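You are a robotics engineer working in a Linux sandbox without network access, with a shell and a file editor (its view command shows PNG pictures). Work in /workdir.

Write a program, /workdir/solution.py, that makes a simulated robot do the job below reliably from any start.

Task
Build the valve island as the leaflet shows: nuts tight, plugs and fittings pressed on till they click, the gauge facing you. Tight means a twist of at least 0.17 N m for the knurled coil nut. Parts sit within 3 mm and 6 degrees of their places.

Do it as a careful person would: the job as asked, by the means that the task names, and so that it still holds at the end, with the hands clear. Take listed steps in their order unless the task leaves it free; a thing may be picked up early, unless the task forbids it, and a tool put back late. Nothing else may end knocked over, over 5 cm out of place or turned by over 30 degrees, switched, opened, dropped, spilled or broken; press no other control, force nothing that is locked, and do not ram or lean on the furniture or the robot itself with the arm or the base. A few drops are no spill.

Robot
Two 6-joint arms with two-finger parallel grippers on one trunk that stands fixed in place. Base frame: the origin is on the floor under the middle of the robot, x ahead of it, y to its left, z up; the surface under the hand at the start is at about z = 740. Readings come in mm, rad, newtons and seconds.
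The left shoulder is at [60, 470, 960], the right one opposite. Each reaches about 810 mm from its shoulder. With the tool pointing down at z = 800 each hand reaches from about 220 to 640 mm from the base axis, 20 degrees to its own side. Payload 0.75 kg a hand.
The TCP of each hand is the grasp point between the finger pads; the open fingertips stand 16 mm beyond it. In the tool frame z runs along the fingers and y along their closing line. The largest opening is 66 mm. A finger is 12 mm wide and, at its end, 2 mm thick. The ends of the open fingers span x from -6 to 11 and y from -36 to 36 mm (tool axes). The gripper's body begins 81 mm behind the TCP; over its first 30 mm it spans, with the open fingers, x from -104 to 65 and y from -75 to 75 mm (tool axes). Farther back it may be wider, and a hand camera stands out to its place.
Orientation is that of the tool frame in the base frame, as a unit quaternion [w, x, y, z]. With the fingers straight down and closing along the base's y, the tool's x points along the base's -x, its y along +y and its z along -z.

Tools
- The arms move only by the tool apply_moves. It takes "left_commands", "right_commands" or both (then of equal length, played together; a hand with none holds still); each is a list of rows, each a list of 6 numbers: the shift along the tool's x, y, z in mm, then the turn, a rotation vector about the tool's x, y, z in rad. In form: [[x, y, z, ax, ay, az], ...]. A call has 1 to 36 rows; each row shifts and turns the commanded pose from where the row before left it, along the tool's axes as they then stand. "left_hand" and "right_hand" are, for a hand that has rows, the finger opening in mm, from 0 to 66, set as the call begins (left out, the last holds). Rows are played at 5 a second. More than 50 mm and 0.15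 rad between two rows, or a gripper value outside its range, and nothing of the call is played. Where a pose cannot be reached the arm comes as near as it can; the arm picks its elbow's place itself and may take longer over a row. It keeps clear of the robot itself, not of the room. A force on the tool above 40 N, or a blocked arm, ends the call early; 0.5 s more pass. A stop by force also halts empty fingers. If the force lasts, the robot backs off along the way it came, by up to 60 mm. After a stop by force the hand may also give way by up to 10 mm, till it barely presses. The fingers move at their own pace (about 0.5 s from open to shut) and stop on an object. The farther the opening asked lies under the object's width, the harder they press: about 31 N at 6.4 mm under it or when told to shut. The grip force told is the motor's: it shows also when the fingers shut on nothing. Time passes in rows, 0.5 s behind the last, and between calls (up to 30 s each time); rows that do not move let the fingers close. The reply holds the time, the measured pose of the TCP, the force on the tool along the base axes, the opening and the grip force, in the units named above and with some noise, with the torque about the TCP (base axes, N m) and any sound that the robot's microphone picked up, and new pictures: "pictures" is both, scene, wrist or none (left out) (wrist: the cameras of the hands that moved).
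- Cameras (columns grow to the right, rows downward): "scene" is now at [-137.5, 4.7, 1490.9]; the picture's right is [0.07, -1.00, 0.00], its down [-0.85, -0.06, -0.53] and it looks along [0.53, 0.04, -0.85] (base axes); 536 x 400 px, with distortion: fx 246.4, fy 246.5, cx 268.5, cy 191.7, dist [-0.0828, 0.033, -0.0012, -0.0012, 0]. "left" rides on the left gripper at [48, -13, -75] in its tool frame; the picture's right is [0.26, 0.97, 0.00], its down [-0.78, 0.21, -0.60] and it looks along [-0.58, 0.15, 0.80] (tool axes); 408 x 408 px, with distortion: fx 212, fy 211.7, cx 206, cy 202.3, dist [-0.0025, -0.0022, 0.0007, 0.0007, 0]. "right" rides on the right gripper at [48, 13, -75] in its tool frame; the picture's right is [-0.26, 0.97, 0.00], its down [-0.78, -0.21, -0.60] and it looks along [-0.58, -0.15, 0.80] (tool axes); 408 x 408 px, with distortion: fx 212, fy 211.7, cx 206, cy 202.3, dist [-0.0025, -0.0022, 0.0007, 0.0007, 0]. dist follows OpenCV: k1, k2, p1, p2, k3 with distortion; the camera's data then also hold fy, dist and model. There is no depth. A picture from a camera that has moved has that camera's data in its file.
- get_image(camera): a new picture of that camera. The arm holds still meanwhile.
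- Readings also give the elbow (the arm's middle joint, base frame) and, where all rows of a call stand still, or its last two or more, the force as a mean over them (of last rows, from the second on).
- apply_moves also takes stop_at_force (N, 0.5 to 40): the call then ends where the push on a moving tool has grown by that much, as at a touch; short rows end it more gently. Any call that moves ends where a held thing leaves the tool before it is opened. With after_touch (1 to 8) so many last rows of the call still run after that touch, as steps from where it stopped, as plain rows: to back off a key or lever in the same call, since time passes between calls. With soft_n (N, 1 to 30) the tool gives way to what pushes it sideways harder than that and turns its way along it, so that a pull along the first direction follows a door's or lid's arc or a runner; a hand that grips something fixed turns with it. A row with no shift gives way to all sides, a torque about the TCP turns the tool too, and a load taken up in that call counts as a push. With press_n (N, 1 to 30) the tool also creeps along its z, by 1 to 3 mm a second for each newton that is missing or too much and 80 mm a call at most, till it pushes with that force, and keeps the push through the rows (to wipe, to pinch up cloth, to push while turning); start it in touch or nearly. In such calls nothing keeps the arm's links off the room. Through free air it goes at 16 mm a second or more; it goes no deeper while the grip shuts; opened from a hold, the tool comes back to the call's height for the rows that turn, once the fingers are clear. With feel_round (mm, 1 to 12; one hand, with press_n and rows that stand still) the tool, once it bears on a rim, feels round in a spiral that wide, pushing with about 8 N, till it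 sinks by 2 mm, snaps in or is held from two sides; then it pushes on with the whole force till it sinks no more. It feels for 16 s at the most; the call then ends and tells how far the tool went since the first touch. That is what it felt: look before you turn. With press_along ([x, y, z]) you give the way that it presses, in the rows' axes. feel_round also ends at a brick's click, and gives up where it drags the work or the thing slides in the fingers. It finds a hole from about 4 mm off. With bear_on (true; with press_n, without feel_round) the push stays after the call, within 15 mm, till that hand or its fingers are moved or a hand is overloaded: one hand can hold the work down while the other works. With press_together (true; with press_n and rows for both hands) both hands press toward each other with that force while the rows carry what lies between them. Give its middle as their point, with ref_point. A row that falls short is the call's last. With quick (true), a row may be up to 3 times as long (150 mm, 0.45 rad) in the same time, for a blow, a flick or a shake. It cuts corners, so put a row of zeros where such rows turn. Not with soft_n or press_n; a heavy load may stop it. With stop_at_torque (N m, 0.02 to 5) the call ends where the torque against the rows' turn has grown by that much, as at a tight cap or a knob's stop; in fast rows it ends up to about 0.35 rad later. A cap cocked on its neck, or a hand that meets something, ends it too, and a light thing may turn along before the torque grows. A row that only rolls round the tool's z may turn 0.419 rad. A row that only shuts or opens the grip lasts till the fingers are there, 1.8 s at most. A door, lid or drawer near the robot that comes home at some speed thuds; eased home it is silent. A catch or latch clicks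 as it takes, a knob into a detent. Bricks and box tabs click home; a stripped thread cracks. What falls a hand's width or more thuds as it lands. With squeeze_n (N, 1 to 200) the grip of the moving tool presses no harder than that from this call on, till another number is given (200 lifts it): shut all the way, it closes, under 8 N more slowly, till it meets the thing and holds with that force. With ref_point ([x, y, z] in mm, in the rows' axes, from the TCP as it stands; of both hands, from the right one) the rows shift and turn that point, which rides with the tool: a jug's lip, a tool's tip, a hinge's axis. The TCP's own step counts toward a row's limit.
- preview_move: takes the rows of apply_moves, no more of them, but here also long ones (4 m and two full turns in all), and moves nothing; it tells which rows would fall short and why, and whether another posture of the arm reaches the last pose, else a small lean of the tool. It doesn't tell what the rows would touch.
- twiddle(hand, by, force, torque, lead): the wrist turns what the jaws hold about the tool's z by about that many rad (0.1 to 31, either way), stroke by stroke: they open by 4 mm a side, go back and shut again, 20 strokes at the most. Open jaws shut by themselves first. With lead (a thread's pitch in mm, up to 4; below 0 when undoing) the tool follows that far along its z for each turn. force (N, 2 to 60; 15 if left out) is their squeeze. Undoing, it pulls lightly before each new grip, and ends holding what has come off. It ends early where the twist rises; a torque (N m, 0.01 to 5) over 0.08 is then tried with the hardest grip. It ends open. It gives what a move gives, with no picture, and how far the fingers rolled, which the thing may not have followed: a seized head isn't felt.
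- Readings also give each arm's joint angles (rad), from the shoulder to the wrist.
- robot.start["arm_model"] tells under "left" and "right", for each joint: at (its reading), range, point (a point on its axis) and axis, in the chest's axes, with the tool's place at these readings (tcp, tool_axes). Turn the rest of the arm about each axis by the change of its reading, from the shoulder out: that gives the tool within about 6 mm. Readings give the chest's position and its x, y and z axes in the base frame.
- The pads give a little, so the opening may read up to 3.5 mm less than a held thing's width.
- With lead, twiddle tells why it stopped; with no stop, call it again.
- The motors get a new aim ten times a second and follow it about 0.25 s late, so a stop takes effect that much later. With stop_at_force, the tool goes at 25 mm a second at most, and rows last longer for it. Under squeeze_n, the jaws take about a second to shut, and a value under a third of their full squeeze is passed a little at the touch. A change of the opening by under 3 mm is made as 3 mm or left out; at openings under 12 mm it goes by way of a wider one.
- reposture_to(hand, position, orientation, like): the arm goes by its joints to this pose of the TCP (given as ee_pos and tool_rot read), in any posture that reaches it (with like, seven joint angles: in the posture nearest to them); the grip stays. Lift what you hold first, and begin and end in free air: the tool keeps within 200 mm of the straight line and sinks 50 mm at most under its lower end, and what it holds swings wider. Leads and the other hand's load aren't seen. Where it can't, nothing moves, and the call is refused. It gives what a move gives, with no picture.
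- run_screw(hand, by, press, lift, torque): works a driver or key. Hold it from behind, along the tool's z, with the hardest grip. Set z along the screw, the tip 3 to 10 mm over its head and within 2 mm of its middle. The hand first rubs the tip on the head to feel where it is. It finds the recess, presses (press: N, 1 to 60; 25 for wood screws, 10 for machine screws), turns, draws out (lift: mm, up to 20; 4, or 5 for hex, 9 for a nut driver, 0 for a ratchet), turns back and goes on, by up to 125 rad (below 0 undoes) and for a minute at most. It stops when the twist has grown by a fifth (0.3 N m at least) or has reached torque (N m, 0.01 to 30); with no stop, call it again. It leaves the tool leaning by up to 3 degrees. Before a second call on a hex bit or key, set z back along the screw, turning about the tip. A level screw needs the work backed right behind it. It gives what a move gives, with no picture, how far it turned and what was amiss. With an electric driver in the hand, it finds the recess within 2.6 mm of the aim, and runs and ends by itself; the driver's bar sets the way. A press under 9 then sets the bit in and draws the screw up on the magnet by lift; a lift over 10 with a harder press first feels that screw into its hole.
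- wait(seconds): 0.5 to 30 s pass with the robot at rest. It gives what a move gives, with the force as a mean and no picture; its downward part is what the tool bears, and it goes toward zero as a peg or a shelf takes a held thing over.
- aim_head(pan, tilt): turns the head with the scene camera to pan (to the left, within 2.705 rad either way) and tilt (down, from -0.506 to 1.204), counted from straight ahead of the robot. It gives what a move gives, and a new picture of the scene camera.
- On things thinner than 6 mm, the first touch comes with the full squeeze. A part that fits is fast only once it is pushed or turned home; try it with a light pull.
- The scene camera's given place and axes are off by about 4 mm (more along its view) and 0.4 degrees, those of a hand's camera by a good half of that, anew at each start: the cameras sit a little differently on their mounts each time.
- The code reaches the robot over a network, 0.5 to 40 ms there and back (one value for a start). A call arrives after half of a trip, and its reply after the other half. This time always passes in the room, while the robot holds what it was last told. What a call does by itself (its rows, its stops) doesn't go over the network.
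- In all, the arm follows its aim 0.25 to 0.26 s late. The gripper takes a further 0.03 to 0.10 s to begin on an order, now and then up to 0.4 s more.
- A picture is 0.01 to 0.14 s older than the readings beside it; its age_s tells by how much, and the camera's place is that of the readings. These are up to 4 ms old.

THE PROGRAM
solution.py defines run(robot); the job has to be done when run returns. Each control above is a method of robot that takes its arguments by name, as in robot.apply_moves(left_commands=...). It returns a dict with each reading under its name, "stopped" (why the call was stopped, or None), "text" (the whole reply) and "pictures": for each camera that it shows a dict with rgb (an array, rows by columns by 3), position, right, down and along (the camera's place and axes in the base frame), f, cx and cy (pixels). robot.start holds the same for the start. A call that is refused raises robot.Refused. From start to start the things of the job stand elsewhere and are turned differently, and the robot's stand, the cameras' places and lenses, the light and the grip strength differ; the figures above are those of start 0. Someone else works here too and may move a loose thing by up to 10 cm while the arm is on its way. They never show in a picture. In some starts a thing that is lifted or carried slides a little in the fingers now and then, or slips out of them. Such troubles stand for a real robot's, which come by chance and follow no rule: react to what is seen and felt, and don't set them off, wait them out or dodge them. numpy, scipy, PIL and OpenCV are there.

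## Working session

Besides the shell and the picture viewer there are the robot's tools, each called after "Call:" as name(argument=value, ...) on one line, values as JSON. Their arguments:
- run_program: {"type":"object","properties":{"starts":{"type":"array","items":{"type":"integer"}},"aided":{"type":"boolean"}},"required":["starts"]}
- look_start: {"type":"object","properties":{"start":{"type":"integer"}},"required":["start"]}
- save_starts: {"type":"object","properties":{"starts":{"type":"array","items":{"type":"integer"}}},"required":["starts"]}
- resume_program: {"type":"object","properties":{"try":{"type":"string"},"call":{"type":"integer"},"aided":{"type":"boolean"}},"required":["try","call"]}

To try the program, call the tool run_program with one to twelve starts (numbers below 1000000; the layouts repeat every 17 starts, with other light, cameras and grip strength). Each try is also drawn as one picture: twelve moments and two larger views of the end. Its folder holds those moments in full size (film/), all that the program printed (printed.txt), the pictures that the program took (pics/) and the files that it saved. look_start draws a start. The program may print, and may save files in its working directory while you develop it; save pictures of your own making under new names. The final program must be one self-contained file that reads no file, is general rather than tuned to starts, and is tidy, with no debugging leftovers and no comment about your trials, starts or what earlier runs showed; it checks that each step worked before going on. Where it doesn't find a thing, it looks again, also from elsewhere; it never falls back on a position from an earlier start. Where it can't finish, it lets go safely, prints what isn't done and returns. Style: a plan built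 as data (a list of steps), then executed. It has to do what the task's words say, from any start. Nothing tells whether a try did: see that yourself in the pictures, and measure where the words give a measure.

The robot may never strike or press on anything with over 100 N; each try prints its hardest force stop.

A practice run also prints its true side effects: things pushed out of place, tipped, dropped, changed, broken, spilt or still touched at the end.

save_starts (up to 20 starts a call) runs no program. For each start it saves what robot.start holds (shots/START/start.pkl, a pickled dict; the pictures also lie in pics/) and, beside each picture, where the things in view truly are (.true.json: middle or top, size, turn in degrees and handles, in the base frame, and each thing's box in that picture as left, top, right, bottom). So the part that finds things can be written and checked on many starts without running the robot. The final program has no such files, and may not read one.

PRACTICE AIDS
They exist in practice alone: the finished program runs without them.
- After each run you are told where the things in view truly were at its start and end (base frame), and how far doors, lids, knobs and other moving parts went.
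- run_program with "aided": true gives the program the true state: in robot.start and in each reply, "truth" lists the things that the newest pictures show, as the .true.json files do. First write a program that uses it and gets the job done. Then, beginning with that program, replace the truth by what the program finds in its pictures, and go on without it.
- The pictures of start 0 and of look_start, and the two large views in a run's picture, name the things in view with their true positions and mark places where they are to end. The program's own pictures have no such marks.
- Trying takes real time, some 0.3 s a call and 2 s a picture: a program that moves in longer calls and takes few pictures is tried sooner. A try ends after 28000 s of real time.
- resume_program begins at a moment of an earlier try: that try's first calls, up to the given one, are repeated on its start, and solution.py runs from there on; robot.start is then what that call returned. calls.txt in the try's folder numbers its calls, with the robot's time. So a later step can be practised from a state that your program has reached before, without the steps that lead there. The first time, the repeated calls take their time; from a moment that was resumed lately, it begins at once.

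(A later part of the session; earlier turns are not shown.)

```bash
cd /workdir; mkdir -p tmp; python3 -c "
import cv2,numpy as np
ims=[]
for s in [0,1,2,3]:
    im=cv2.imread(f'shots/{s}/pics/000_scene.png')
    ims.append(im)
cv2.imwrite('tmp/a.png',cv2.resize(np.vstack([np.hstack(ims[:2]),np.hstack(ims[2:])]),None,fx=1.5,fy=1.5,interpolation=cv2.INTER_CUBIC))
"
```

```text
(no output)
```

View /workdir/tmp/a.png

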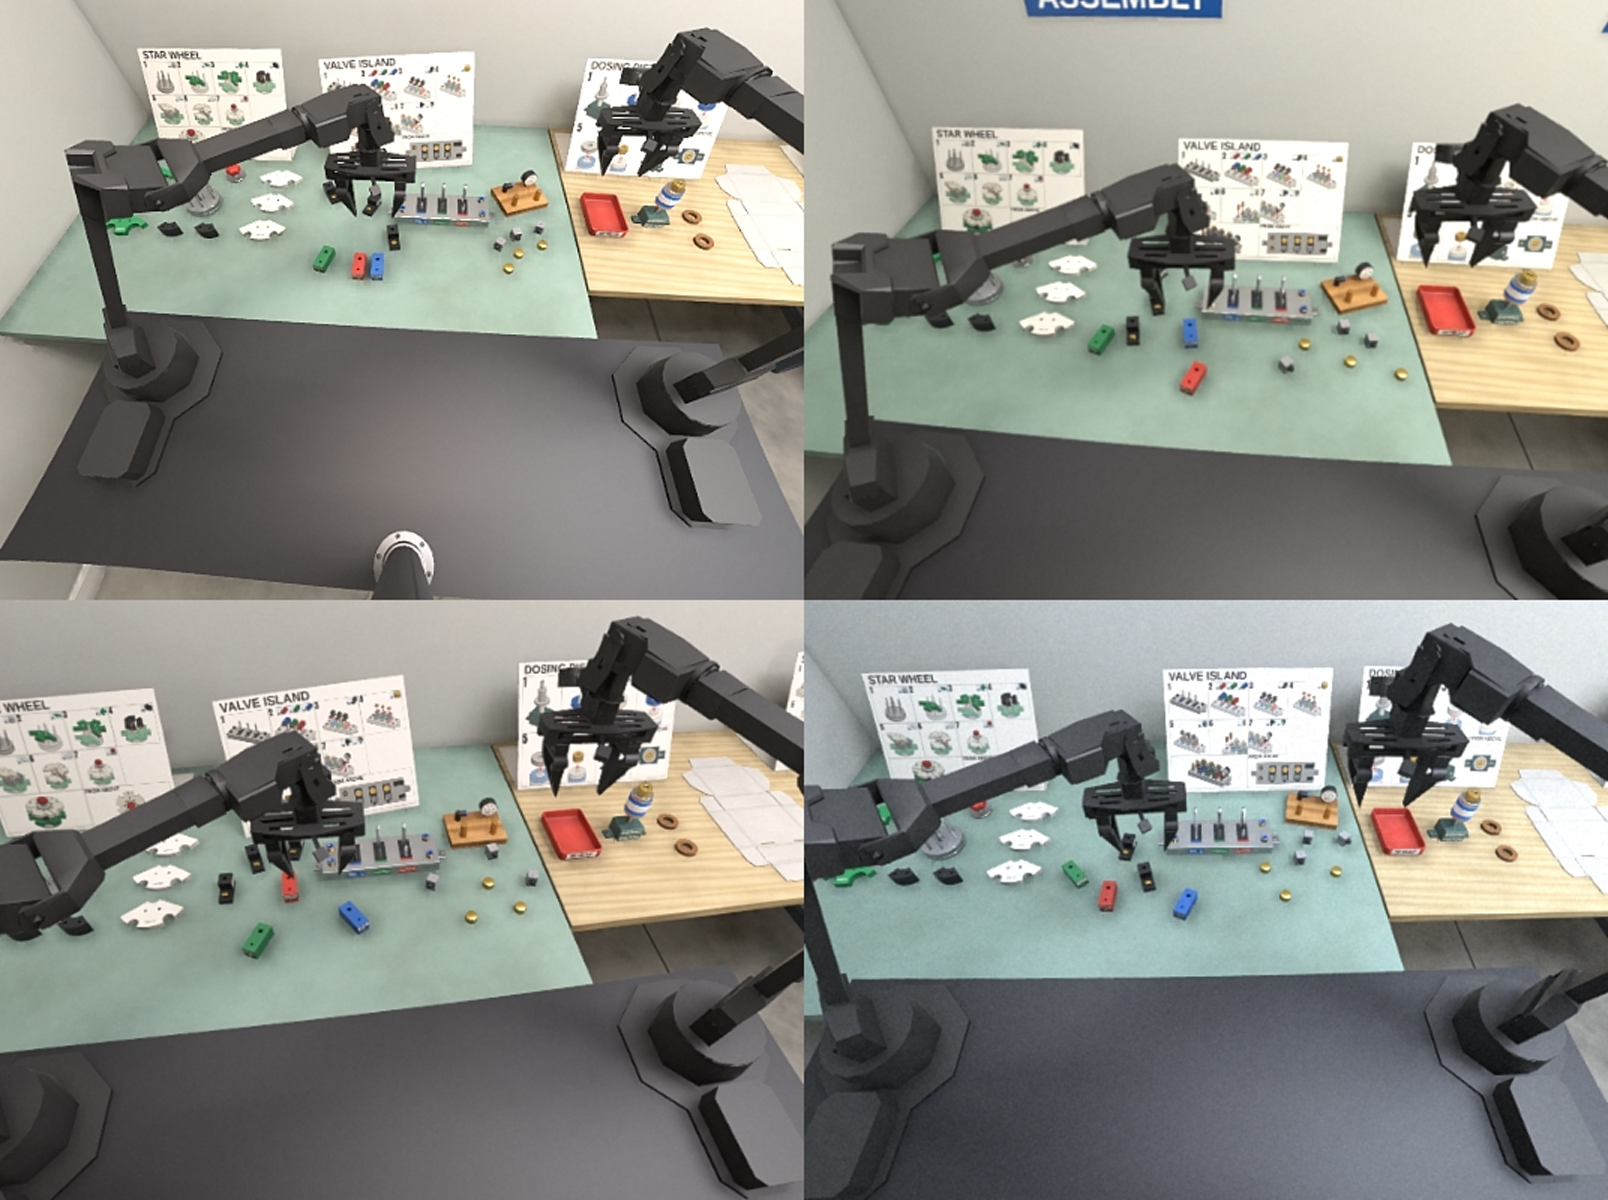

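```bash
cd /workdir; mkdir -p dev; cat > dev/base.py <<'EOF'
import numpy as np, pickle, cv2
from scipy.spatial.transform import Rotation as Rot
np.set_printoptions(precision=2,suppress=True,linewidth=200)
def quat(q): return Rot.from_quat([q[1],q[2],q[3],q[0]]).as_matrix()
DOWN=np.diag([-1.,1,-1])
def Rz(a): return Rot.from_rotvec([0,0,np.radians(a)]).as_matrix()
def Ry(a): return Rot.from_rotvec([0,np.radians(a),0]).as_matrix()
def Rx(a): return Rot.from_rotvec([np.radians(a),0,0]).as_matrix()
class Bot:
    def __init__(s,robot):
        s.r=robot; s.last=robot.start; s.log=[('start',{},robot.start)]
    def call(s,name,**k):
        r=getattr(s.r,name)(**k); s.log.append((name,k,r))
        if 'left_ee_pos' in r: s.last=r
        return r
    def pose(s,h): return np.array(s.last[h+'_ee_pos']),quat(s.last[h+'_tool_rot'])
    def rows(s,p0,R0,p1,R1,step=40,turn=0.12,n=None):
        rv=Rot.from_matrix(R0.T@R1).as_rotvec()
        n=n or int(max(1,np.ceil(np.linalg.norm(p1-p0)/step),np.ceil(np.linalg.norm(rv)/turn)))
        out=[];R=R0
        for i in range(n):
            out.append([*(R.T@(p1-p0)/n),*(rv/n)]); R=R@Rot.from_rotvec(rv/n).as_matrix()
        return [[float(x) for x in r] for r in out]
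    def go(s,h,p,R,step=40,**k):
        p0,R0=s.pose(h); p=np.array(p,float)
        r=s.call('apply_moves',**{h+'_commands':s.rows(p0,R0,p,R,step)},**k)
        p1,R1=s.pose(h)
        print(h,'go',p,'err',p1-p,np.degrees(Rot.from_matrix(R1@R.T).as_rotvec()),'F',r[h+'_ft_force'],r['stopped'],'t',r['t'])
        return r
    def save(s): pickle.dump(s.log,open('log.pkl','wb'))
EOF
cat > dev/e1.py <<'EOF'
def run(robot):
    b=Bot(robot)
    try:
        r=b.go('left',[400,250,1000],DOWN); print(r['text'])
        r=b.go('right',[400,-400,1000],DOWN)
        r=b.call('aim_head',pan=0,tilt=0.8); print(r['text'])
        r=b.go('right',[550,-60,920],DOWN,pictures='wrist'); print(r['text'])
        r=b.go('right',[550,-60,920],DOWN,pictures='wrist')
        r=b.go('right',[580,-60,870],DOWN,pictures='wrist')
        r=b.go('right',[580,-140,870],DOWN,pictures='wrist')
        r=b.go('right',[580,0,870],DOWN,pictures='wrist')
        R=Ry(-35)@DOWN
        for p in ([640,-60,920],[690,-100,920],[690,0,920],[690,-100,860],[690,0,860]):
            r=b.go('right',p,R,pictures='wrist')
        r=b.go('right',[600,-280,900],DOWN,pictures='wrist')
        r=b.go('right',[620,-280,850],DOWN,pictures='wrist')
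        r=b.go('right',[470,-220,810],DOWN,pictures='wrist')
        r=b.go('right',[400,-400,1000],DOWN)
        r=b.go('left',[470,71,820],DOWN,pictures='wrist')
        r=b.go('left',[380,120,820],DOWN,pictures='wrist')
        r=b.go('left',[560,-30,880],DOWN,pictures='wrist')
        r=b.go('left',[400,250,1000],DOWN)
    finally: b.save()
EOF
cat dev/base.py dev/e1.py > solution.py
```

```text
(no output)
```

Call:
run_program(starts=[0], aided=true)

```text
start 0: the program ran to its end; ended at 26 s after 21 calls; force stops 0; side effects: none; picture: runs/003_start0/film.png
truly, at the start (base frame, mm): blue valve middle [379.0, 102.0, 753.0], turned -88.0 degrees; solenoid coil middle [624.0, 258.0, 755.0], turned -58.0 degrees; green valve middle [394.0, 237.0, 753.0], turned -106.0 degrees; solenoid coil middle [471.0, 71.0, 755.0], turned -78.0 degrees; red valve middle [377.0, 147.0, 753.0], turned -90.0 degrees; solenoid coil middle [585.0, 139.0, 755.0], turned -113.0 degrees; knurled coil nut middle [397.0, -220.0, 748.0], turned 121.0 degrees; coil plug middle [464.0, -199.0, 754.0], turned -125.0 degrees; knurled coil nut middle [477.0, -314.0, 748.0], turned 72.0 degrees; coil plug middle [527.0, -311.0, 754.0], turned -113.0 degrees; knurled coil nut middle [445.0, -249.0, 748.0], turned 88.0 degrees; coil plug middle [499.0, -247.0, 754.0], turned -75.0 degrees; bronze silencer middle [605.0, -250.0, 770.0], turned -68.0 degrees; bronze silencer middle [631.0, -315.0, 770.0], turned -68.0 degrees; stem elbow middle [660.0, -235.0, 765.0], turned -68.0 degrees; pressure gauge middle [683.0, -294.0, 778.0], turned -68.0 degrees
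truly, at the end (base frame, mm): blue valve middle [379.0, 102.0, 753.0], turned -88.0 degrees; solenoid coil middle [624.0, 258.0, 755.0], turned -58.0 degrees; green valve middle [394.0, 237.0, 753.0], turned -106.0 degrees; solenoid coil middle [471.0, 71.0, 755.0], turned -78.0 degrees; red valve middle [377.0, 147.0, 753.0], turned -90.0 degrees; solenoid coil middle [585.0, 139.0, 755.0], turned -113.0 degrees; knurled coil nut middle [397.0, -220.0, 748.0], turned 121.0 degrees; coil plug middle [464.0, -199.0, 754.0], turned -125.0 degrees; knurled coil nut middle [477.0, -314.0, 748.0], turned 72.0 degrees; coil plug middle [527.0, -311.0, 754.0], turned -113.0 degrees; knurled coil nut middle [445.0, -249.0, 748.0], turned 88.0 degrees; coil plug middle [499.0, -247.0, 754.0], turned -75.0 degrees; bronze silencer middle [605.0, -250.0, 770.0], turned -68.0 degrees; bronze silencer middle [631.0, -315.0, 770.0], turned -68.0 degrees; stem elbow middle [660.0, -235.0, 765.0], turned -68.0 degrees; pressure gauge middle [683.0, -294.0, 778.0], turned -68.0 degrees
th: 65.9
left_gripper_force: 0.0
left_joint angles: [0.572, 0.175, 0.0, 1.56, 0.007, 1.414, 0.572]
left_elbow: [152.9, 410.1, 1245.1]
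right_ee_pos: [524.5, -123.5, 935.4]
right_tool_rot: [0.002, -0.001, 1.0, -0.003]
right_ft_force: [-3.2, -3.8, 1.0]
right_moment: [0.05, -0.04, 0.12]
right_gripper_width: 65.9
right_gripper_force: 0.0
right_joint angles: [0.642, 1.052, 0.0, 0.253, -0.005, 1.836, 0.641]
right_elbow: [291.8, -295.9, 1056.9]
right hand out of reach, approached as far as the arm can: row 9 (row 9: the arm is stretched; short by 30.0 mm and 0.0 rad)
right joints allow a turn about the tool's z of: [2.269, -3.665]
chest position: [-0.1, 0.0, 960.1]
chest axes: [[1.0, 0.0, 0.0], [0.0, 1.0, 0.0], [0.0, 0.0, 1.0]]
head pan, tilt: [0.002, 0.801]
right go [550. -60. 920.] err [-25.5 -63.4  15.4] [-0.34 -0.23  0.11] F [-3.7, -2.6, 0.3] None t 6.9
right go [580. -60. 870.] err [-55.2 -63.3  64.6] [-0.34 -0.23  0.  ] F [-3.4, -3.4, 0.6] None t 7.7
right go [ 580. -140.  870.] err [-53.6  18.2  57.3] [-0.34 -0.23  0.  ] F [-3.4, -2.1, 1.1] None t 8.4
right go [580.   0. 870.] err [ -52.9 -121.4   56.7] [-0.23 -0.34  0.  ] F [-0.8, 0.9, 3.1] None t 9.1
right go [640. -60. 920.] err [-103.7  -61.1    5.1] [-0.12 32.25 -0.4 ] F [-2.0, -1.7, 2.2] None t 9.8
right go [ 690. -100.  920.] err [-148.7  -20.2    1.1] [-0.08 30.99 -0.15] F [1.6, 0.7, -1.4] None t 10.5
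right go [690.   0. 920.] err [-148.  -121.2   -0.7] [-0.48 30.87 -0.4 ] F [-1.6, -1.1, 0.4] None t 11.3
right go [ 690. -100.  860.] err [-139.7  -19.8   59.4] [-0.12 28.58 -0.4 ] F [-1.4, -1.4, 2.0] None t 12.0
right go [690.   0. 860.] err [-136.5 -118.4   59.9] [ 0.33 27.66 -0.26] F [-0.8, -0.2, 0.9] None t 12.7
right go [ 600. -280.  900.] err [ -2.3   0.1 -10.6] [-0.46  1.15 -0.34] F [-2.4, -1.3, -2.6] None t 14.4
right go [ 620. -280.  850.] err [-0.7  4.8 10.6] [ 0.23 -0.57  0.57] F [-14.2, -5.4, -1.2] None t 15.3
right go [ 470. -220.  810.] err [ 2.6 -4.2 -9.4] [-0.34  0.11  0.34] F [8.2, 3.6, -3.1] None t 17.1
right go [ 400. -400. 1000.] err [-4.   2.3 -1.5] [ 0.46 -0.11 -0.34] F [1.1, 1.6, -3.0] None t 19.0
left go [470.  71. 820.] err [0.2 3.4 6.4] [-0.11  0.   -0.23] F [-9.0, 9.9, 0.6] None t 20.9
left go [380. 120. 820.] err [ 1.9 -1.8 -9.6] [0.46 0.   0.11] F [6.7, -6.0, -3.1] None t 22.0
left go [560. -30. 880.] err [-88.3  65.9 -25.1] [ 0.11 -0.23  0.11] F [-6.5, 5.9, 2.1] None t 23.5
left go [ 400.  250. 1000.] err [ 5.   1.6 -4.7] [-0.34 -0.11  0.11] F [7.0, -5.7, 1.9] None t 25.7
```

```bash
cd /workdir; ls -R runs/003_start0; cat runs/003_start0/printed.txt | head -80; cat runs/003_start0/calls.txt
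```

```text
runs/003_start0:
calls.txt
film
film.png
log.pkl
pics
printed.txt
solution.py

runs/003_start0/film:
00_0s.png
01_0s.png
02_4s.png
03_4s.png
04_9s.png
05_9s.png
06_14s.png
07_14s.png
08_21s.png
09_21s.png
10_26s.png
11_26s.png

runs/003_start0/pics:
000_left.json
000_left.png
000_right.json
000_right.png
000_scene.json
000_scene.png
003_scene.json
003_scene.png
004_right.json
004_right.png
005_right.json
005_right.png
006_right.json
006_right.png
007_right.json
007_right.png
008_right.json
008_right.png
010_right.json
010_right.png
011_right.json
011_right.png
012_right.json
012_right.png
013_right.json
013_right.png
014_right.json
014_right.png
015_right.json
015_right.png
017_right.json
017_right.png
018_right.json
018_right.png
020_left.json
020_left.png
022_left.json
022_left.png
023_left.json
023_left.png
left go [ 400.  250. 1000.] err [ 0.9 -1.3 -3.1] [0.23 0.57 0.23] F [7.0, -5.0, 0.4] None t 1.6
t: 1.6
left_ee_pos: [400.9, 248.7, 996.9]
left_tool_rot: [-0.005, -0.002, 1.0, 0.002]
left_ft_force: [7.0, -5.0, 0.4]
left_moment: [0.08, 0.04, 0.06]
left_gripper_width: 65.9
left_gripper_force: 0.1
left_joint angles: [0.574, 0.182, 0.0, 1.55, 0.003, 1.422, 0.576]
left_elbow: [154.1, 409.0, 1244.0]
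right_ee_pos: [410.8, -357.1, 1059.0]
right_tool_rot: [-0.01, -0.001, 1.0, -0.003]
right_ft_force: [-1.2, -0.2, -1.1]
right_moment: [-0.04, -0.05, -0.08]
right_gripper_width: 65.9
right_gripper_force: 0.0
right_joint angles: [0.311, 0.045, 0.0, 1.52, 0.002, 1.599, 0.307]
right_elbow: [128.9, -448.1, 1256.9]
left joints allow a turn about the tool's z of: [3.491, -2.443]
chest position: [-0.1, 0.0, 960.1]
chest axes: [[1.0, 0.0, 0.0], [0.0, 1.0, 0.0], [0.0, 0.0, 1.0]]
head pan, tilt: [0.066, 1.011]
right go [ 400. -400. 1000.] err [ 2.1  2.3 -1.4] [-0.11  0.46 -0.11] F [6.7, 2.0, 0.8] None t 2.5
t: 3.6
left_ee_pos: [400.4, 248.6, 996.0]
left_tool_rot: [-0.004, -0.001, 1.0, -0.002]
left_ft_force: [7.1, -4.5, 0.2]
left_moment: [0.06, -0.03, 0.09]
left_gripper_width: 65.9
left_gripper_force: 0.0
left_joint angles: [0.574, 0.176, 0.0, 1.559, 0.007, 1.414, 0.574]
left_elbow: [152.9, 410.1, 1245.1]
right_ee_pos: [401.5, -398.0, 998.2]
right_tool_rot: [-0.003, 0.0, 1.0, -0.001]
right_ft_force: [6.0, 2.6, 1.1]
right_moment: [-0.01, 0.06, -0.13]
right_gripper_width: 65.9
right_gripper_force: 0.1
right_joint angles: [0.208, -0.01, 0.0, 1.791, 0.0, 1.367, 0.208]
right_elbow: [114.9, -458.1, 1260.9]
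chest position: [-0.1, 0.0, 960.1]
chest axes: [[1.0, 0.0, 0.0], [0.0, 1.0, 0.0], [0.0, 0.0, 1.0]]
head pan, tilt: [0.002, 0.801]
right go [550. -60. 920.] err [-25.5 -63.5  15.4] [-0.34 -0.23  0.11] F [-3.2, -3.8, 1.0] None t 6.2
t: 6.2
left_ee_pos: [400.4, 248.9, 996.1]
left_tool_rot: [-0.004, -0.001, 1.0, -0.002]
left_ft_force: [5.0, -5.0, 0.7]
left_moment: [0.03, 0.0, 0.07]
left_gripper_width: 65.9
left_gripper_force: 0.0
left_joint angles: [0.572, 0.175, 0.0, 1.56, 0.007, 1.414, 0.572]
left_elbow: [152.9, 410.1, 1245.1]
right_ee_pos: [524.5, -123.5, 935.4]
right_tool_rot: [0.002, -0.001, 1.0, -0.003]
right_ft_force: [-3.2, -3.8, 1.0]
right_moment: [0.05, -0.04, 0.12]
right_gripper_width: 65.9
right_gripper_force: 0.0
right_joint angles: [0.642, 1.052, 0.0, 0.253, -0.005, 1.836, 0.641]
right_elbow: [291.8, -295.9, 1056.9]
right hand out of reach, approached as far as the arm can: row 9 (row 9: the arm is stretched; short by 30.0 mm and 0.0 rad)
right joints allow a turn about the tool's z of: [2.269, -3.665]
chest position: [-0.1, 0.0, 960.1]
chest axes: [[1.0, 0.0, 0.0], [0.0, 1.0, 0.0], [0.0, 0.0, 1.0]]
head pan, tilt: [0.002, 0.801]
right go [550. -60. 920.] err [-25.5 -63.4  15.4] [-0.34 -0.23  0.11] F [-3.7, -2.6, 0.3] None t 6.9
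right go [580. -60. 870.] err [-55.2 -63.3  64.6] [-0.34 -0.23  0.  ] F [-3.4, -3.4, 0.6] None t 7.7
right go [ 580. -140.  870.] err [-53.6  18.2  57.3] [-0.34 -0.23  0.  ] F [-3.4, -2.1, 1.1] None t 8.4
right go [580.   0. 870.] err [ -52.9 -121.4   56.7] [-0.23 -0.34  0.  ] F [-0.8, 0.9, 3.1] None t 9.1
right go [640. -60. 920.] err [-103.7  -61.1    5.1] [-0.12 32.25 -0.4 ] F [-2.0, -1.7, 2.2] None t 9.8
right go [ 690. -100.  920.] err [-148.7  -20.2    1.1] [-0.08 30.99 -0.15] F [1.6, 0.7, -1.4] None t 10.5
right go [690.   0. 920.] err [-148.  -121.2   -0.7] [-0.48 30.87 -0.4 ] F [-1.6, -1.1, 0.4] None t 11.3
right go [ 690. -100.  860.] err [-139.7  -19.8   59.4] [-0.12 28.58 -0.4 ] F [-1.4, -1.4, 2.0] None t 12.0
right go [690.   0. 860.] err [-136.5 -118.4   59.9] [ 0.33 27.66 -0.26] F [-0.8, -0.2, 0.9] None t 12.7
right go [ 600. -280.  900.] err [ -2.3   0.1 -10.6] [-0.46  1.15 -0.34] F [-2.4, -1.3, -2.6] None t 14.4
right go [ 620. -280.  850.] err [-0.7  4.8 10.6] [ 0.23 -0.57  0.57] F [-14.2, -5.4, -1.2] None t 15.3
right go [ 470. -220.  810.] err [ 2.6 -4.2 -9.4] [-0.34  0.11  0.34] F [8.2, 3.6, -3.1] None t 17.1
right go [ 400. -400. 1000.] err [-4.   2.3 -1.5] [ 0.46 -0.11 -0.34] F [1.1, 1.6, -3.0] None t 19.0
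left go [470.  71. 820.] err [0.2 3.4 6.4] [-0.11  0.   -0.23] F [-9.0, 9.9, 0.6] None t 20.9
1 1.6 s apply_moves
2 2.5 s apply_moves
3 3.6 s aim_head
4 6.2 s apply_moves
5 6.9 s apply_moves
6 7.7 s apply_moves
7 8.4 s apply_moves
8 9.1 s apply_moves
9 9.8 s apply_moves
10 10.5 s apply_moves
11 11.3 s apply_moves
12 12.0 s apply_moves
13 12.7 s apply_moves
14 14.4 s apply_moves
15 15.3 s apply_moves
16 17.1 s apply_moves
17 19.0 s apply_moves
18 20.9 s apply_moves
19 22.0 s apply_moves
20 23.5 s apply_moves
21 25.7 s apply_moves
```

View /workdir/runs/003_start0/film.png

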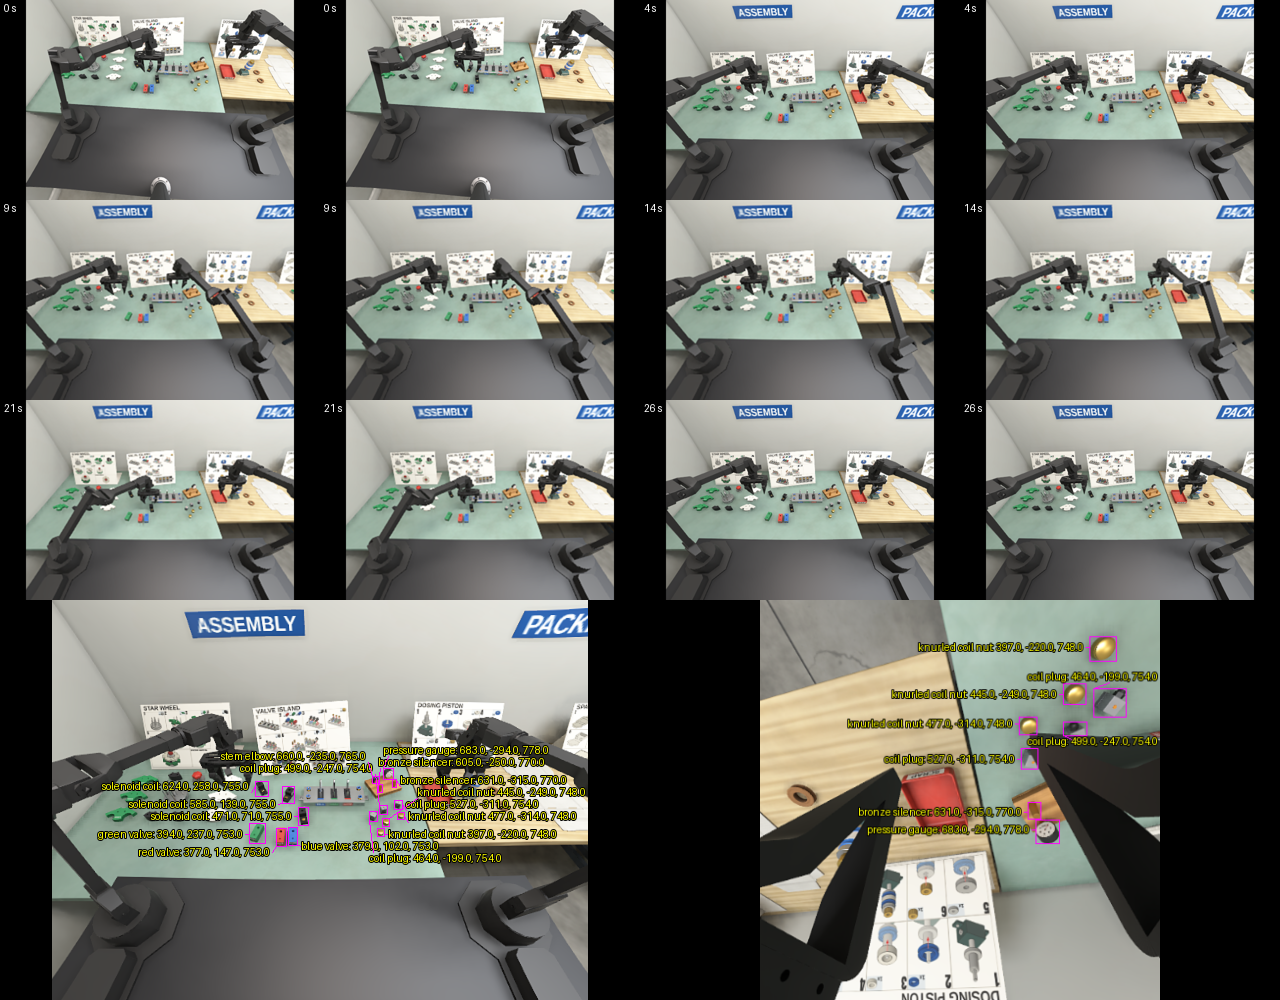

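```bash
cd /workdir; cat > dev/mont.py <<'EOF'
import sys,cv2,numpy as np
# usage: mont.py out cols scale files...   (wrist pictures are turned upright)
out,cols,sc=sys.argv[1],int(sys.argv[2]),float(sys.argv[3])
ims=[]
for f in sys.argv[4:]:
    im=cv2.imread(f)
    if im is None: continue
    if im.shape[0]==im.shape[1]==408: im=im[::-1,::-1].copy()
    im=cv2.resize(im,None,fx=sc,fy=sc,interpolation=cv2.INTER_CUBIC)
    cv2.putText(im,f.split('/')[-1][:-4],(3,14),0,0.5,(0,0,255),1)
    ims.append(im)
H=max(i.shape[0] for i in ims);W=max(i.shape[1] for i in ims)
rows=(len(ims)+cols-1)//cols
M=np.zeros((rows*H,cols*W,3),np.uint8)
for k,i in enumerate(ims): M[k//cols*H:k//cols*H+i.shape[0],k%cols*W:k%cols*W+i.shape[1]]=i
cv2.imwrite(out,M)
EOF
P=runs/003_start0/pics; python3 dev/mont.py tmp/a.png 3 1.4 $P/{004,013,015,017,018}_right.png $P/{020,022,023}_left.png $P/014_right.png
```

```text
(no output)
```

View /workdir/tmp/a.png

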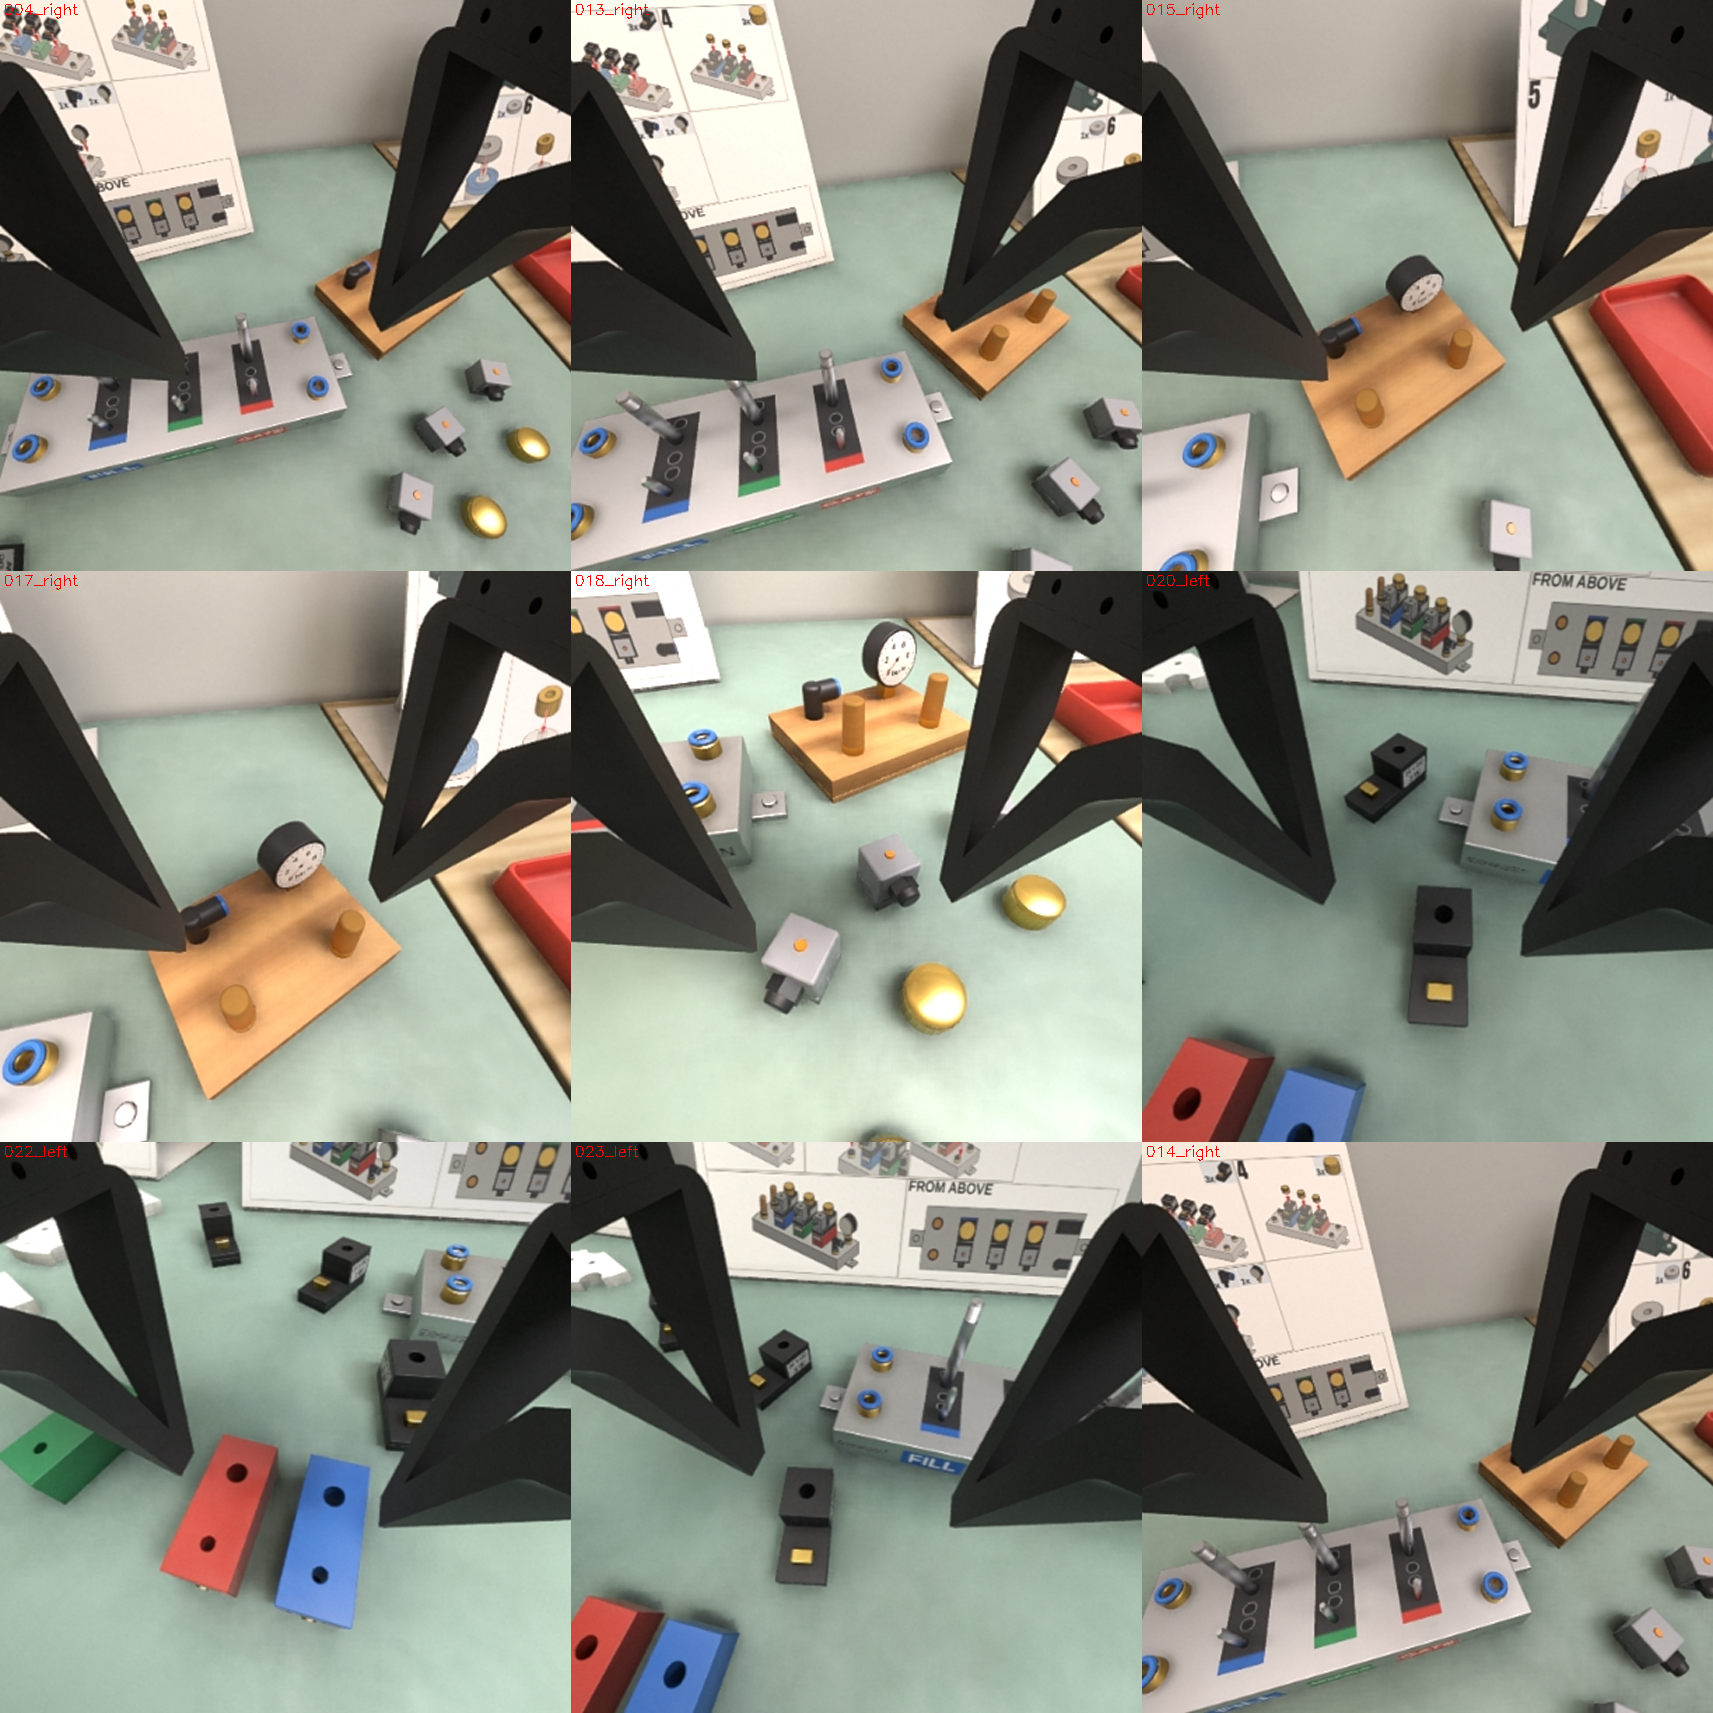

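```bash
cd /workdir; cat > dev/kin.py <<'EOF'
import numpy as np,pickle
from scipy.spatial.transform import Rotation as Rot
np.set_printoptions(precision=3,suppress=True,linewidth=200)
d=pickle.load(open('shots/0/start.pkl','rb'))
for h in ('left','right'):
    m=d['arm_model'][h]
    # bring the model to zero readings
    P=np.array(m['point']);A=np.array(m['axis']);tcp=np.array(m['tcp']);T=np.array(m['tool_axes']).T
    for i in range(7):
        if i==2: continue
        R=Rot.from_rotvec(-A[i]/np.linalg.norm(A[i])*m['at'][i]).as_matrix()
        p=P[i].copy()
        P[i+1:]=(P[i+1:]-p)@R.T+p;A[i+1:]=A[i+1:]@R.T;tcp=R@(tcp-p)+p;T=R@T
    print(h,P,A,tcp,T,sep='\n')
EOF
python3 dev/kin.py
cat > tmp/t.py <<'EOF'
import pickle,numpy as np
L=pickle.load(open('runs/003_start0/log.pkl','rb'))
print(L[4][2].keys()); print(L[4][2]['truth'][:2] if isinstance(L[4][2]['truth'],list) else L[4][2]['truth'])
print(L[4][2]['pictures']['right'].keys())
EOF
python3 tmp/t.py; python3 dev/mont.py tmp/a.png 1 3 runs/003_start0/pics/003_scene.png
```

```text
left
[[ 60.    470.    -48.   ]
 [ 60.    470.      0.   ]
 [ 60.    470.      0.   ]
 [119.575 469.996 300.004]
 [119.599 469.966 499.999]
 [119.562 470.02  599.984]
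 [119.611 469.976 704.713]]
[[ 0.  0. -1.]
 [-0.  1.  0.]
 [ 0.  0.  0.]
 [-0.  1.  0.]
 [-0.  0. -1.]
 [-0.  1.  0.]
 [-0.  0. -1.]]
[119.514 469.962 799.737]
[[ 1.     0.001 -0.001]
 [-0.001  1.    -0.   ]
 [ 0.001  0.     1.   ]]
right
[[  60.    -470.     -48.1  ]
 [  60.    -470.      -0.   ]
 [  60.    -470.      -0.   ]
 [ 119.526 -470.04   299.958]
 [ 119.514 -469.995  500.02 ]
 [ 119.507 -470.005  599.989]
 [ 119.491 -469.999  704.712]]
[[ 0.  0.  1.]
 [ 0.  1.  0.]
 [ 0.  0.  0.]
 [ 0.  1. -0.]
 [ 0. -0.  1.]
 [-0.  1. -0.]
 [ 0. -0.  1.]]
[ 119.475 -470.054  799.734]
[[ 1.    -0.001 -0.001]
 [ 0.001  1.    -0.   ]
 [ 0.001  0.     1.   ]]
dict_keys(['stopped', 'text', 't', 'left_ee_pos', 'left_tool_rot', 'left_ft_force', 'left_moment', 'left_gripper_width', 'left_gripper_force', 'left_joint angles', 'left_elbow', 'right_ee_pos', 'right_tool_rot', 'right_ft_force', 'right_moment', 'right_gripper_width', 'right_gripper_force', 'right_joint angles', 'right_elbow', 'right hand out of reach, approached as far as the arm can', "right joints allow a turn about the tool's z of", 'chest position', 'chest axes', 'head pan, tilt', 'truth', 'pictures'])
[{'name': 'blue valve', 'centre': [379.0, 102.0, 753.0], 'size': [28.0, 64.0, 26.0], 'yaw': -88.0, 'tilt': 0, 'foot_top_z': [740.0, 766.0]}, {'name': 'solenoid coil', 'centre': [624.0, 258.0, 755.0], 'size': [28.0, 61.0, 30.0], 'yaw': -58.0, 'tilt': 0, 'foot_top_z': [740.0, 770.0]}]
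dict_keys(['position', 'right', 'down', 'along', 'f', 'cx', 'cy', 'fy', 'dist', 'model', 'age_s', 'rgb'])
```

View /workdir/tmp/a.png

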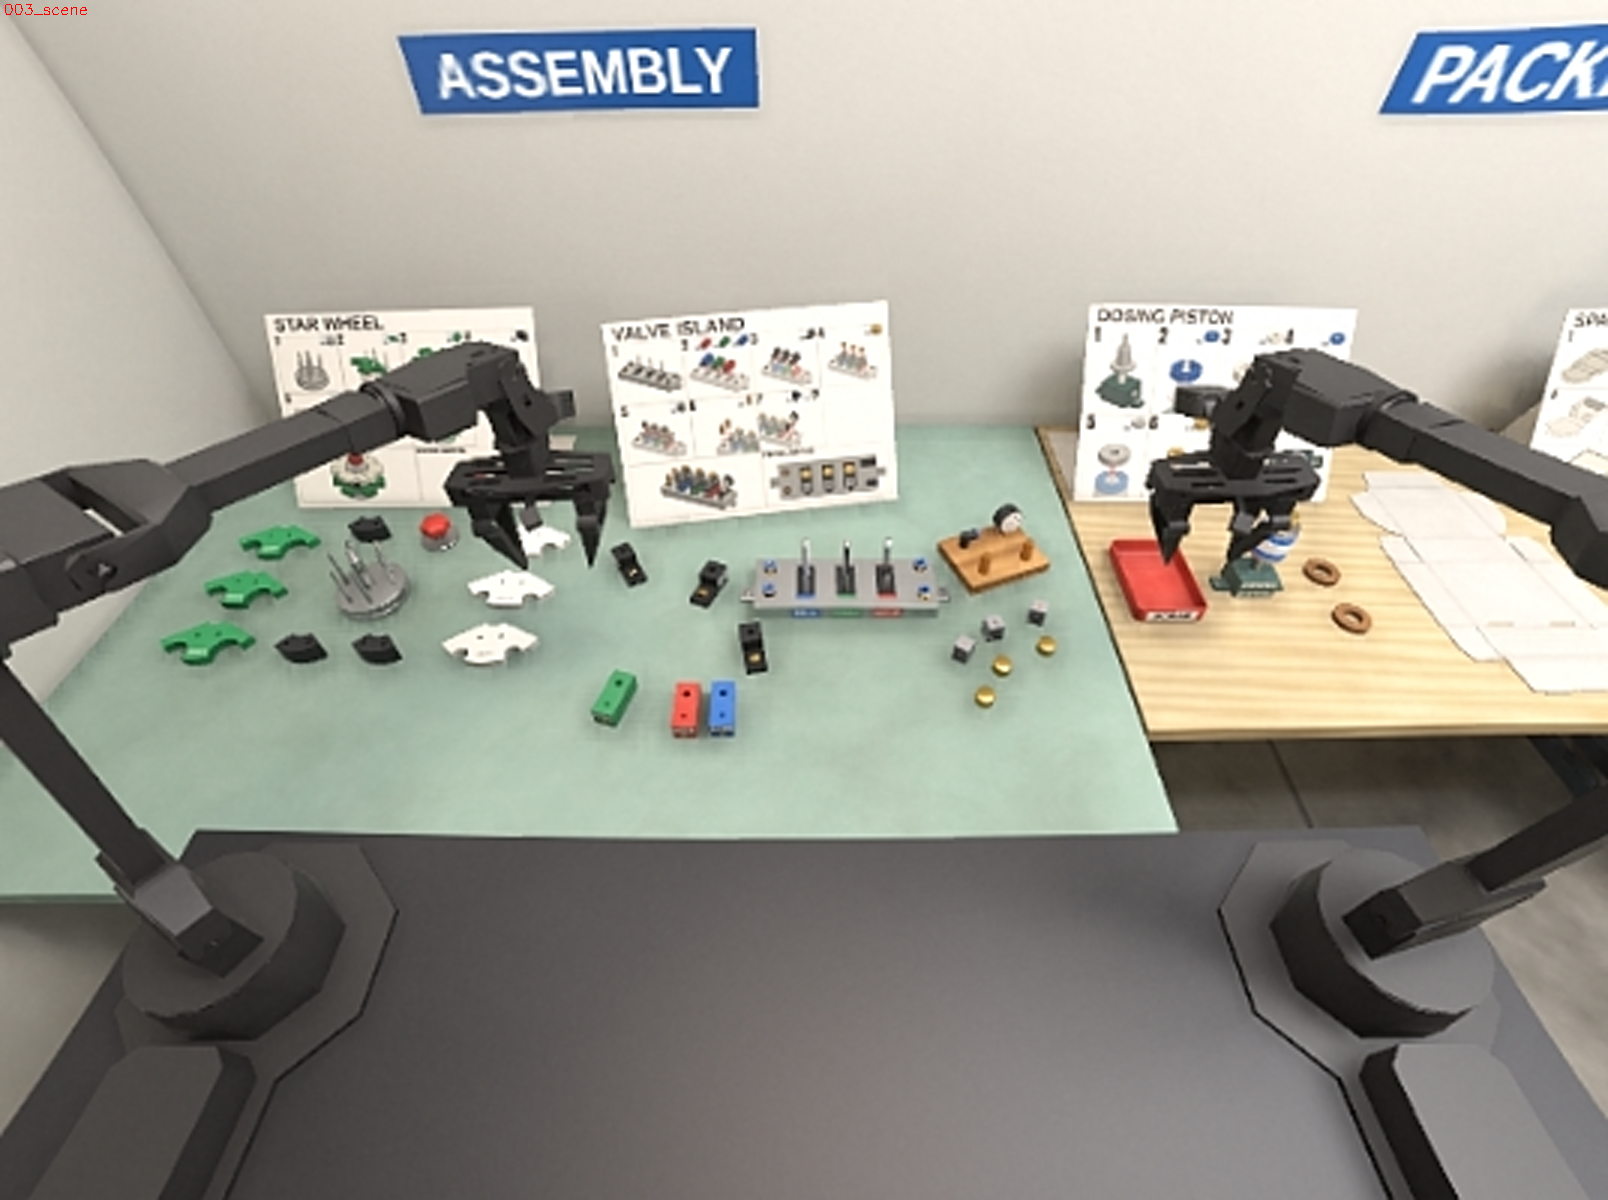

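```bash
cd /workdir; cat > dev/base.py <<'EOF'
import numpy as np, pickle, cv2
from scipy.spatial.transform import Rotation as Rot
np.set_printoptions(precision=2,suppress=True,linewidth=200)
def quat(q): return Rot.from_quat([q[1],q[2],q[3],q[0]]).as_matrix()
DOWN=np.diag([-1.,1,-1])
def Rz(a): return Rot.from_rotvec([0,0,np.radians(a)]).as_matrix()
def Ry(a): return Rot.from_rotvec([0,np.radians(a),0]).as_matrix()
def Rx(a): return Rot.from_rotvec([np.radians(a),0,0]).as_matrix()
SH={'left':np.array([60,470,960.]),'right':np.array([60,-470,960.])}
L1=np.hypot(300,59.55);A1=np.arctan2(59.55,300);L2=300.;L3=199.75
def ik(h,p,R):
    w=np.asarray(p)-L3*R[:,2]-SH[h]
    q1=np.arctan2(w[1],w[0]);r=np.hypot(w[0],w[1]);d=np.linalg.norm(w)
    c=(d*d-L1*L1-L2*L2)/(2*L1*L2)
    if c>1: return None,d
    e=np.arccos(c)
    q2=np.arctan2(r,w[2])-np.arctan2(L2*np.sin(e),L1+L2*np.cos(e))-A1
    q4=e+A1
    M=(Rz(np.degrees(q1))@Ry(np.degrees(q2+q4))).T@R
    q6=np.arccos(M[2,2]);q5=np.arctan2(M[1,2],M[0,2]);q7=np.arctan2(M[2,1],-M[2,0])
    s=1 if h=='right' else -1
    return np.array([s*q1,q2,q4,s*q5,q6,s*q7]),d
def tool(yaw,pitch,roll=0):
    "yaw about z, fingers leaned forward by pitch, rolled about the fingers"
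    return Rz(yaw)@Ry(-pitch)@DOWN@Rz(roll)
class Bot:
    def __init__(s,robot):
        s.r=robot; s.last=robot.start; s.log=[('start',{},robot.start)]
    def call(s,name,**k):
        r=getattr(s.r,name)(**k); s.log.append((name,k,r))
        if 'left_ee_pos' in r: s.last=r
        return r
    def pose(s,h): return np.array(s.last[h+'_ee_pos']),quat(s.last[h+'_tool_rot'])
    def rows(s,p0,R0,p1,R1,step=40,turn=0.12,n=None):
        rv=Rot.from_matrix(R0.T@R1).as_rotvec()
        n=n or int(max(1,np.ceil(np.linalg.norm(p1-p0)/step),np.ceil(np.linalg.norm(rv)/turn)))
        out=[];R=R0
        for i in range(n):
            out.append([*(R.T@(p1-p0)/n),*(rv/n)]); R=R@Rot.from_rotvec(rv/n).as_matrix()
        return [[float(x) for x in r] for r in out]
    def go(s,h,p,R,step=40,still=0,**k):
        p0,R0=s.pose(h); p=np.array(p,float)
        r=s.call('apply_moves',**{h+'_commands':s.rows(p0,R0,p,R,step)+[[0]*6]*still},**k)
        p1,R1=s.pose(h)
        print(len(s.log)-1,h,'go',p,'err',p1-p,np.degrees(Rot.from_matrix(R1@R.T).as_rotvec()),'F',r[h+'_ft_force'],r['stopped'],'t',r['t'])
        return r
    def save(s): pickle.dump(s.log,open('log.pkl','wb'))
EOF
cat > tmp/t.py <<'EOF'
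exec(open('dev/base.py').read())
L=pickle.load(open('runs/003_start0/log.pkl','rb'))
for n,k,r in L[:3]+L[14:20]:
    for h in ('left','right'):
        print(ik(h,r[h+'_ee_pos'],quat(r[h+'_tool_rot']))[0],r[h+'_joint angles'])
for h,p,R in [('right',[650,-40,920],tool(38,60,35)),('right',[650,-40,880],tool(38,60,35)),('right',[670,-20,880],tool(38,70,35)),('left',[690,130,920],tool(-25,50,-25)),('left',[690,70,900],tool(-30,60,-25)),('left',[700,60,860],tool(-30,60,-25))]:
    print(ik(h,p,R), R@np.array([-.58,.15 if h=='left' else -.15,.8]))
EOF
python3 tmp/t.py
```

```text
[0.94 0.44 1.18 0.   1.54 0.93] [0.937, 0.445, 0.0, 1.178, 0.002, 1.541, 0.934]
[0.31 0.04 1.52 0.   1.6  0.31] [0.311, 0.045, 0.0, 1.52, 0.0, 1.599, 0.307]
[0.57 0.18 1.55 0.   1.42 0.58] [0.574, 0.182, 0.0, 1.55, 0.003, 1.422, 0.576]
[0.31 0.04 1.52 0.   1.6  0.31] [0.311, 0.045, 0.0, 1.52, 0.002, 1.599, 0.307]
[0.57 0.18 1.56 0.01 1.41 0.57] [0.574, 0.176, 0.0, 1.559, 0.007, 1.414, 0.574]
[ 0.21 -0.01  1.78 -0.    1.37  0.21] [0.208, -0.007, 0.0, 1.785, 0.0, 1.37, 0.209]
[0.57 0.17 1.56 0.01 1.41 0.57] [0.572, 0.173, 0.0, 1.562, 0.009, 1.412, 0.572]
[ 0.34  0.92  0.67 -0.    1.57  0.35] [0.34, 0.916, 0.0, 0.675, -0.002, 1.571, 0.346]
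[0.57 0.17 1.56 0.01 1.41 0.57] [0.572, 0.173, 0.0, 1.562, 0.009, 1.412, 0.572]
[0.33 1.05 0.51 0.   1.57 0.32] [0.335, 1.052, 0.0, 0.508, 0.0, 1.571, 0.325]
[0.57 0.17 1.56 0.01 1.41 0.57] [0.572, 0.173, 0.0, 1.562, 0.009, 1.412, 0.572]
[ 0.54  0.65  1.49 -0.    1.    0.54] [0.538, 0.649, 0.0, 1.494, -0.003, 1.004, 0.532]
[0.57 0.17 1.56 0.01 1.41 0.57] [0.572, 0.171, 0.0, 1.562, 0.009, 1.412, 0.572]
[ 0.21 -0.03  1.82  0.01  1.35  0.21] [0.206, -0.033, 0.0, 1.817, 0.009, 1.354, 0.211]
[0.77 0.93 0.85 0.   1.35 0.76] [0.766, 0.935, 0.0, 0.852, 0.002, 1.354, 0.761]
[ 0.21 -0.03  1.82  0.01  1.36  0.21] [0.206, -0.035, 0.0, 1.817, 0.01, 1.358, 0.208]
[ 0.83  0.62  1.51 -0.01  1.02  0.84] [0.831, 0.625, 0.0, 1.504, -0.005, 1.021, 0.836]
[ 0.21 -0.03  1.82  0.01  1.36  0.21] [0.206, -0.035, 0.0, 1.817, 0.01, 1.358, 0.208]
(array([0.62, 0.88, 0.98, 0.16, 0.24, 0.43]), np.float64(560.4142276704752)) [ 0.98  0.19 -0.06]
(array([0.62, 0.94, 1.  , 0.24, 0.16, 0.35]), np.float64(557.5608545939135)) [ 0.98  0.19 -0.06]
(array([ 0.63,  1.06,  0.88,  2.05,  0.04, -1.45]), np.float64(570.5350243203687)) [0.98 0.19 0.09]
(array([ 0.51,  0.88,  0.89, -0.12,  0.51,  0.59]), np.float64(570.1019726249565)) [ 0.99 -0.04 -0.16]
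(array([ 0.58,  0.99,  0.84, -0.18,  0.27,  0.63]), np.float64(574.8529227007751)) [ 0.99 -0.13  0.  ]
(array([ 0.58,  1.13,  0.69, -0.19,  0.28,  0.65]), np.float64(587.3157132186776)) [ 0.99 -0.13  0.  ]
```

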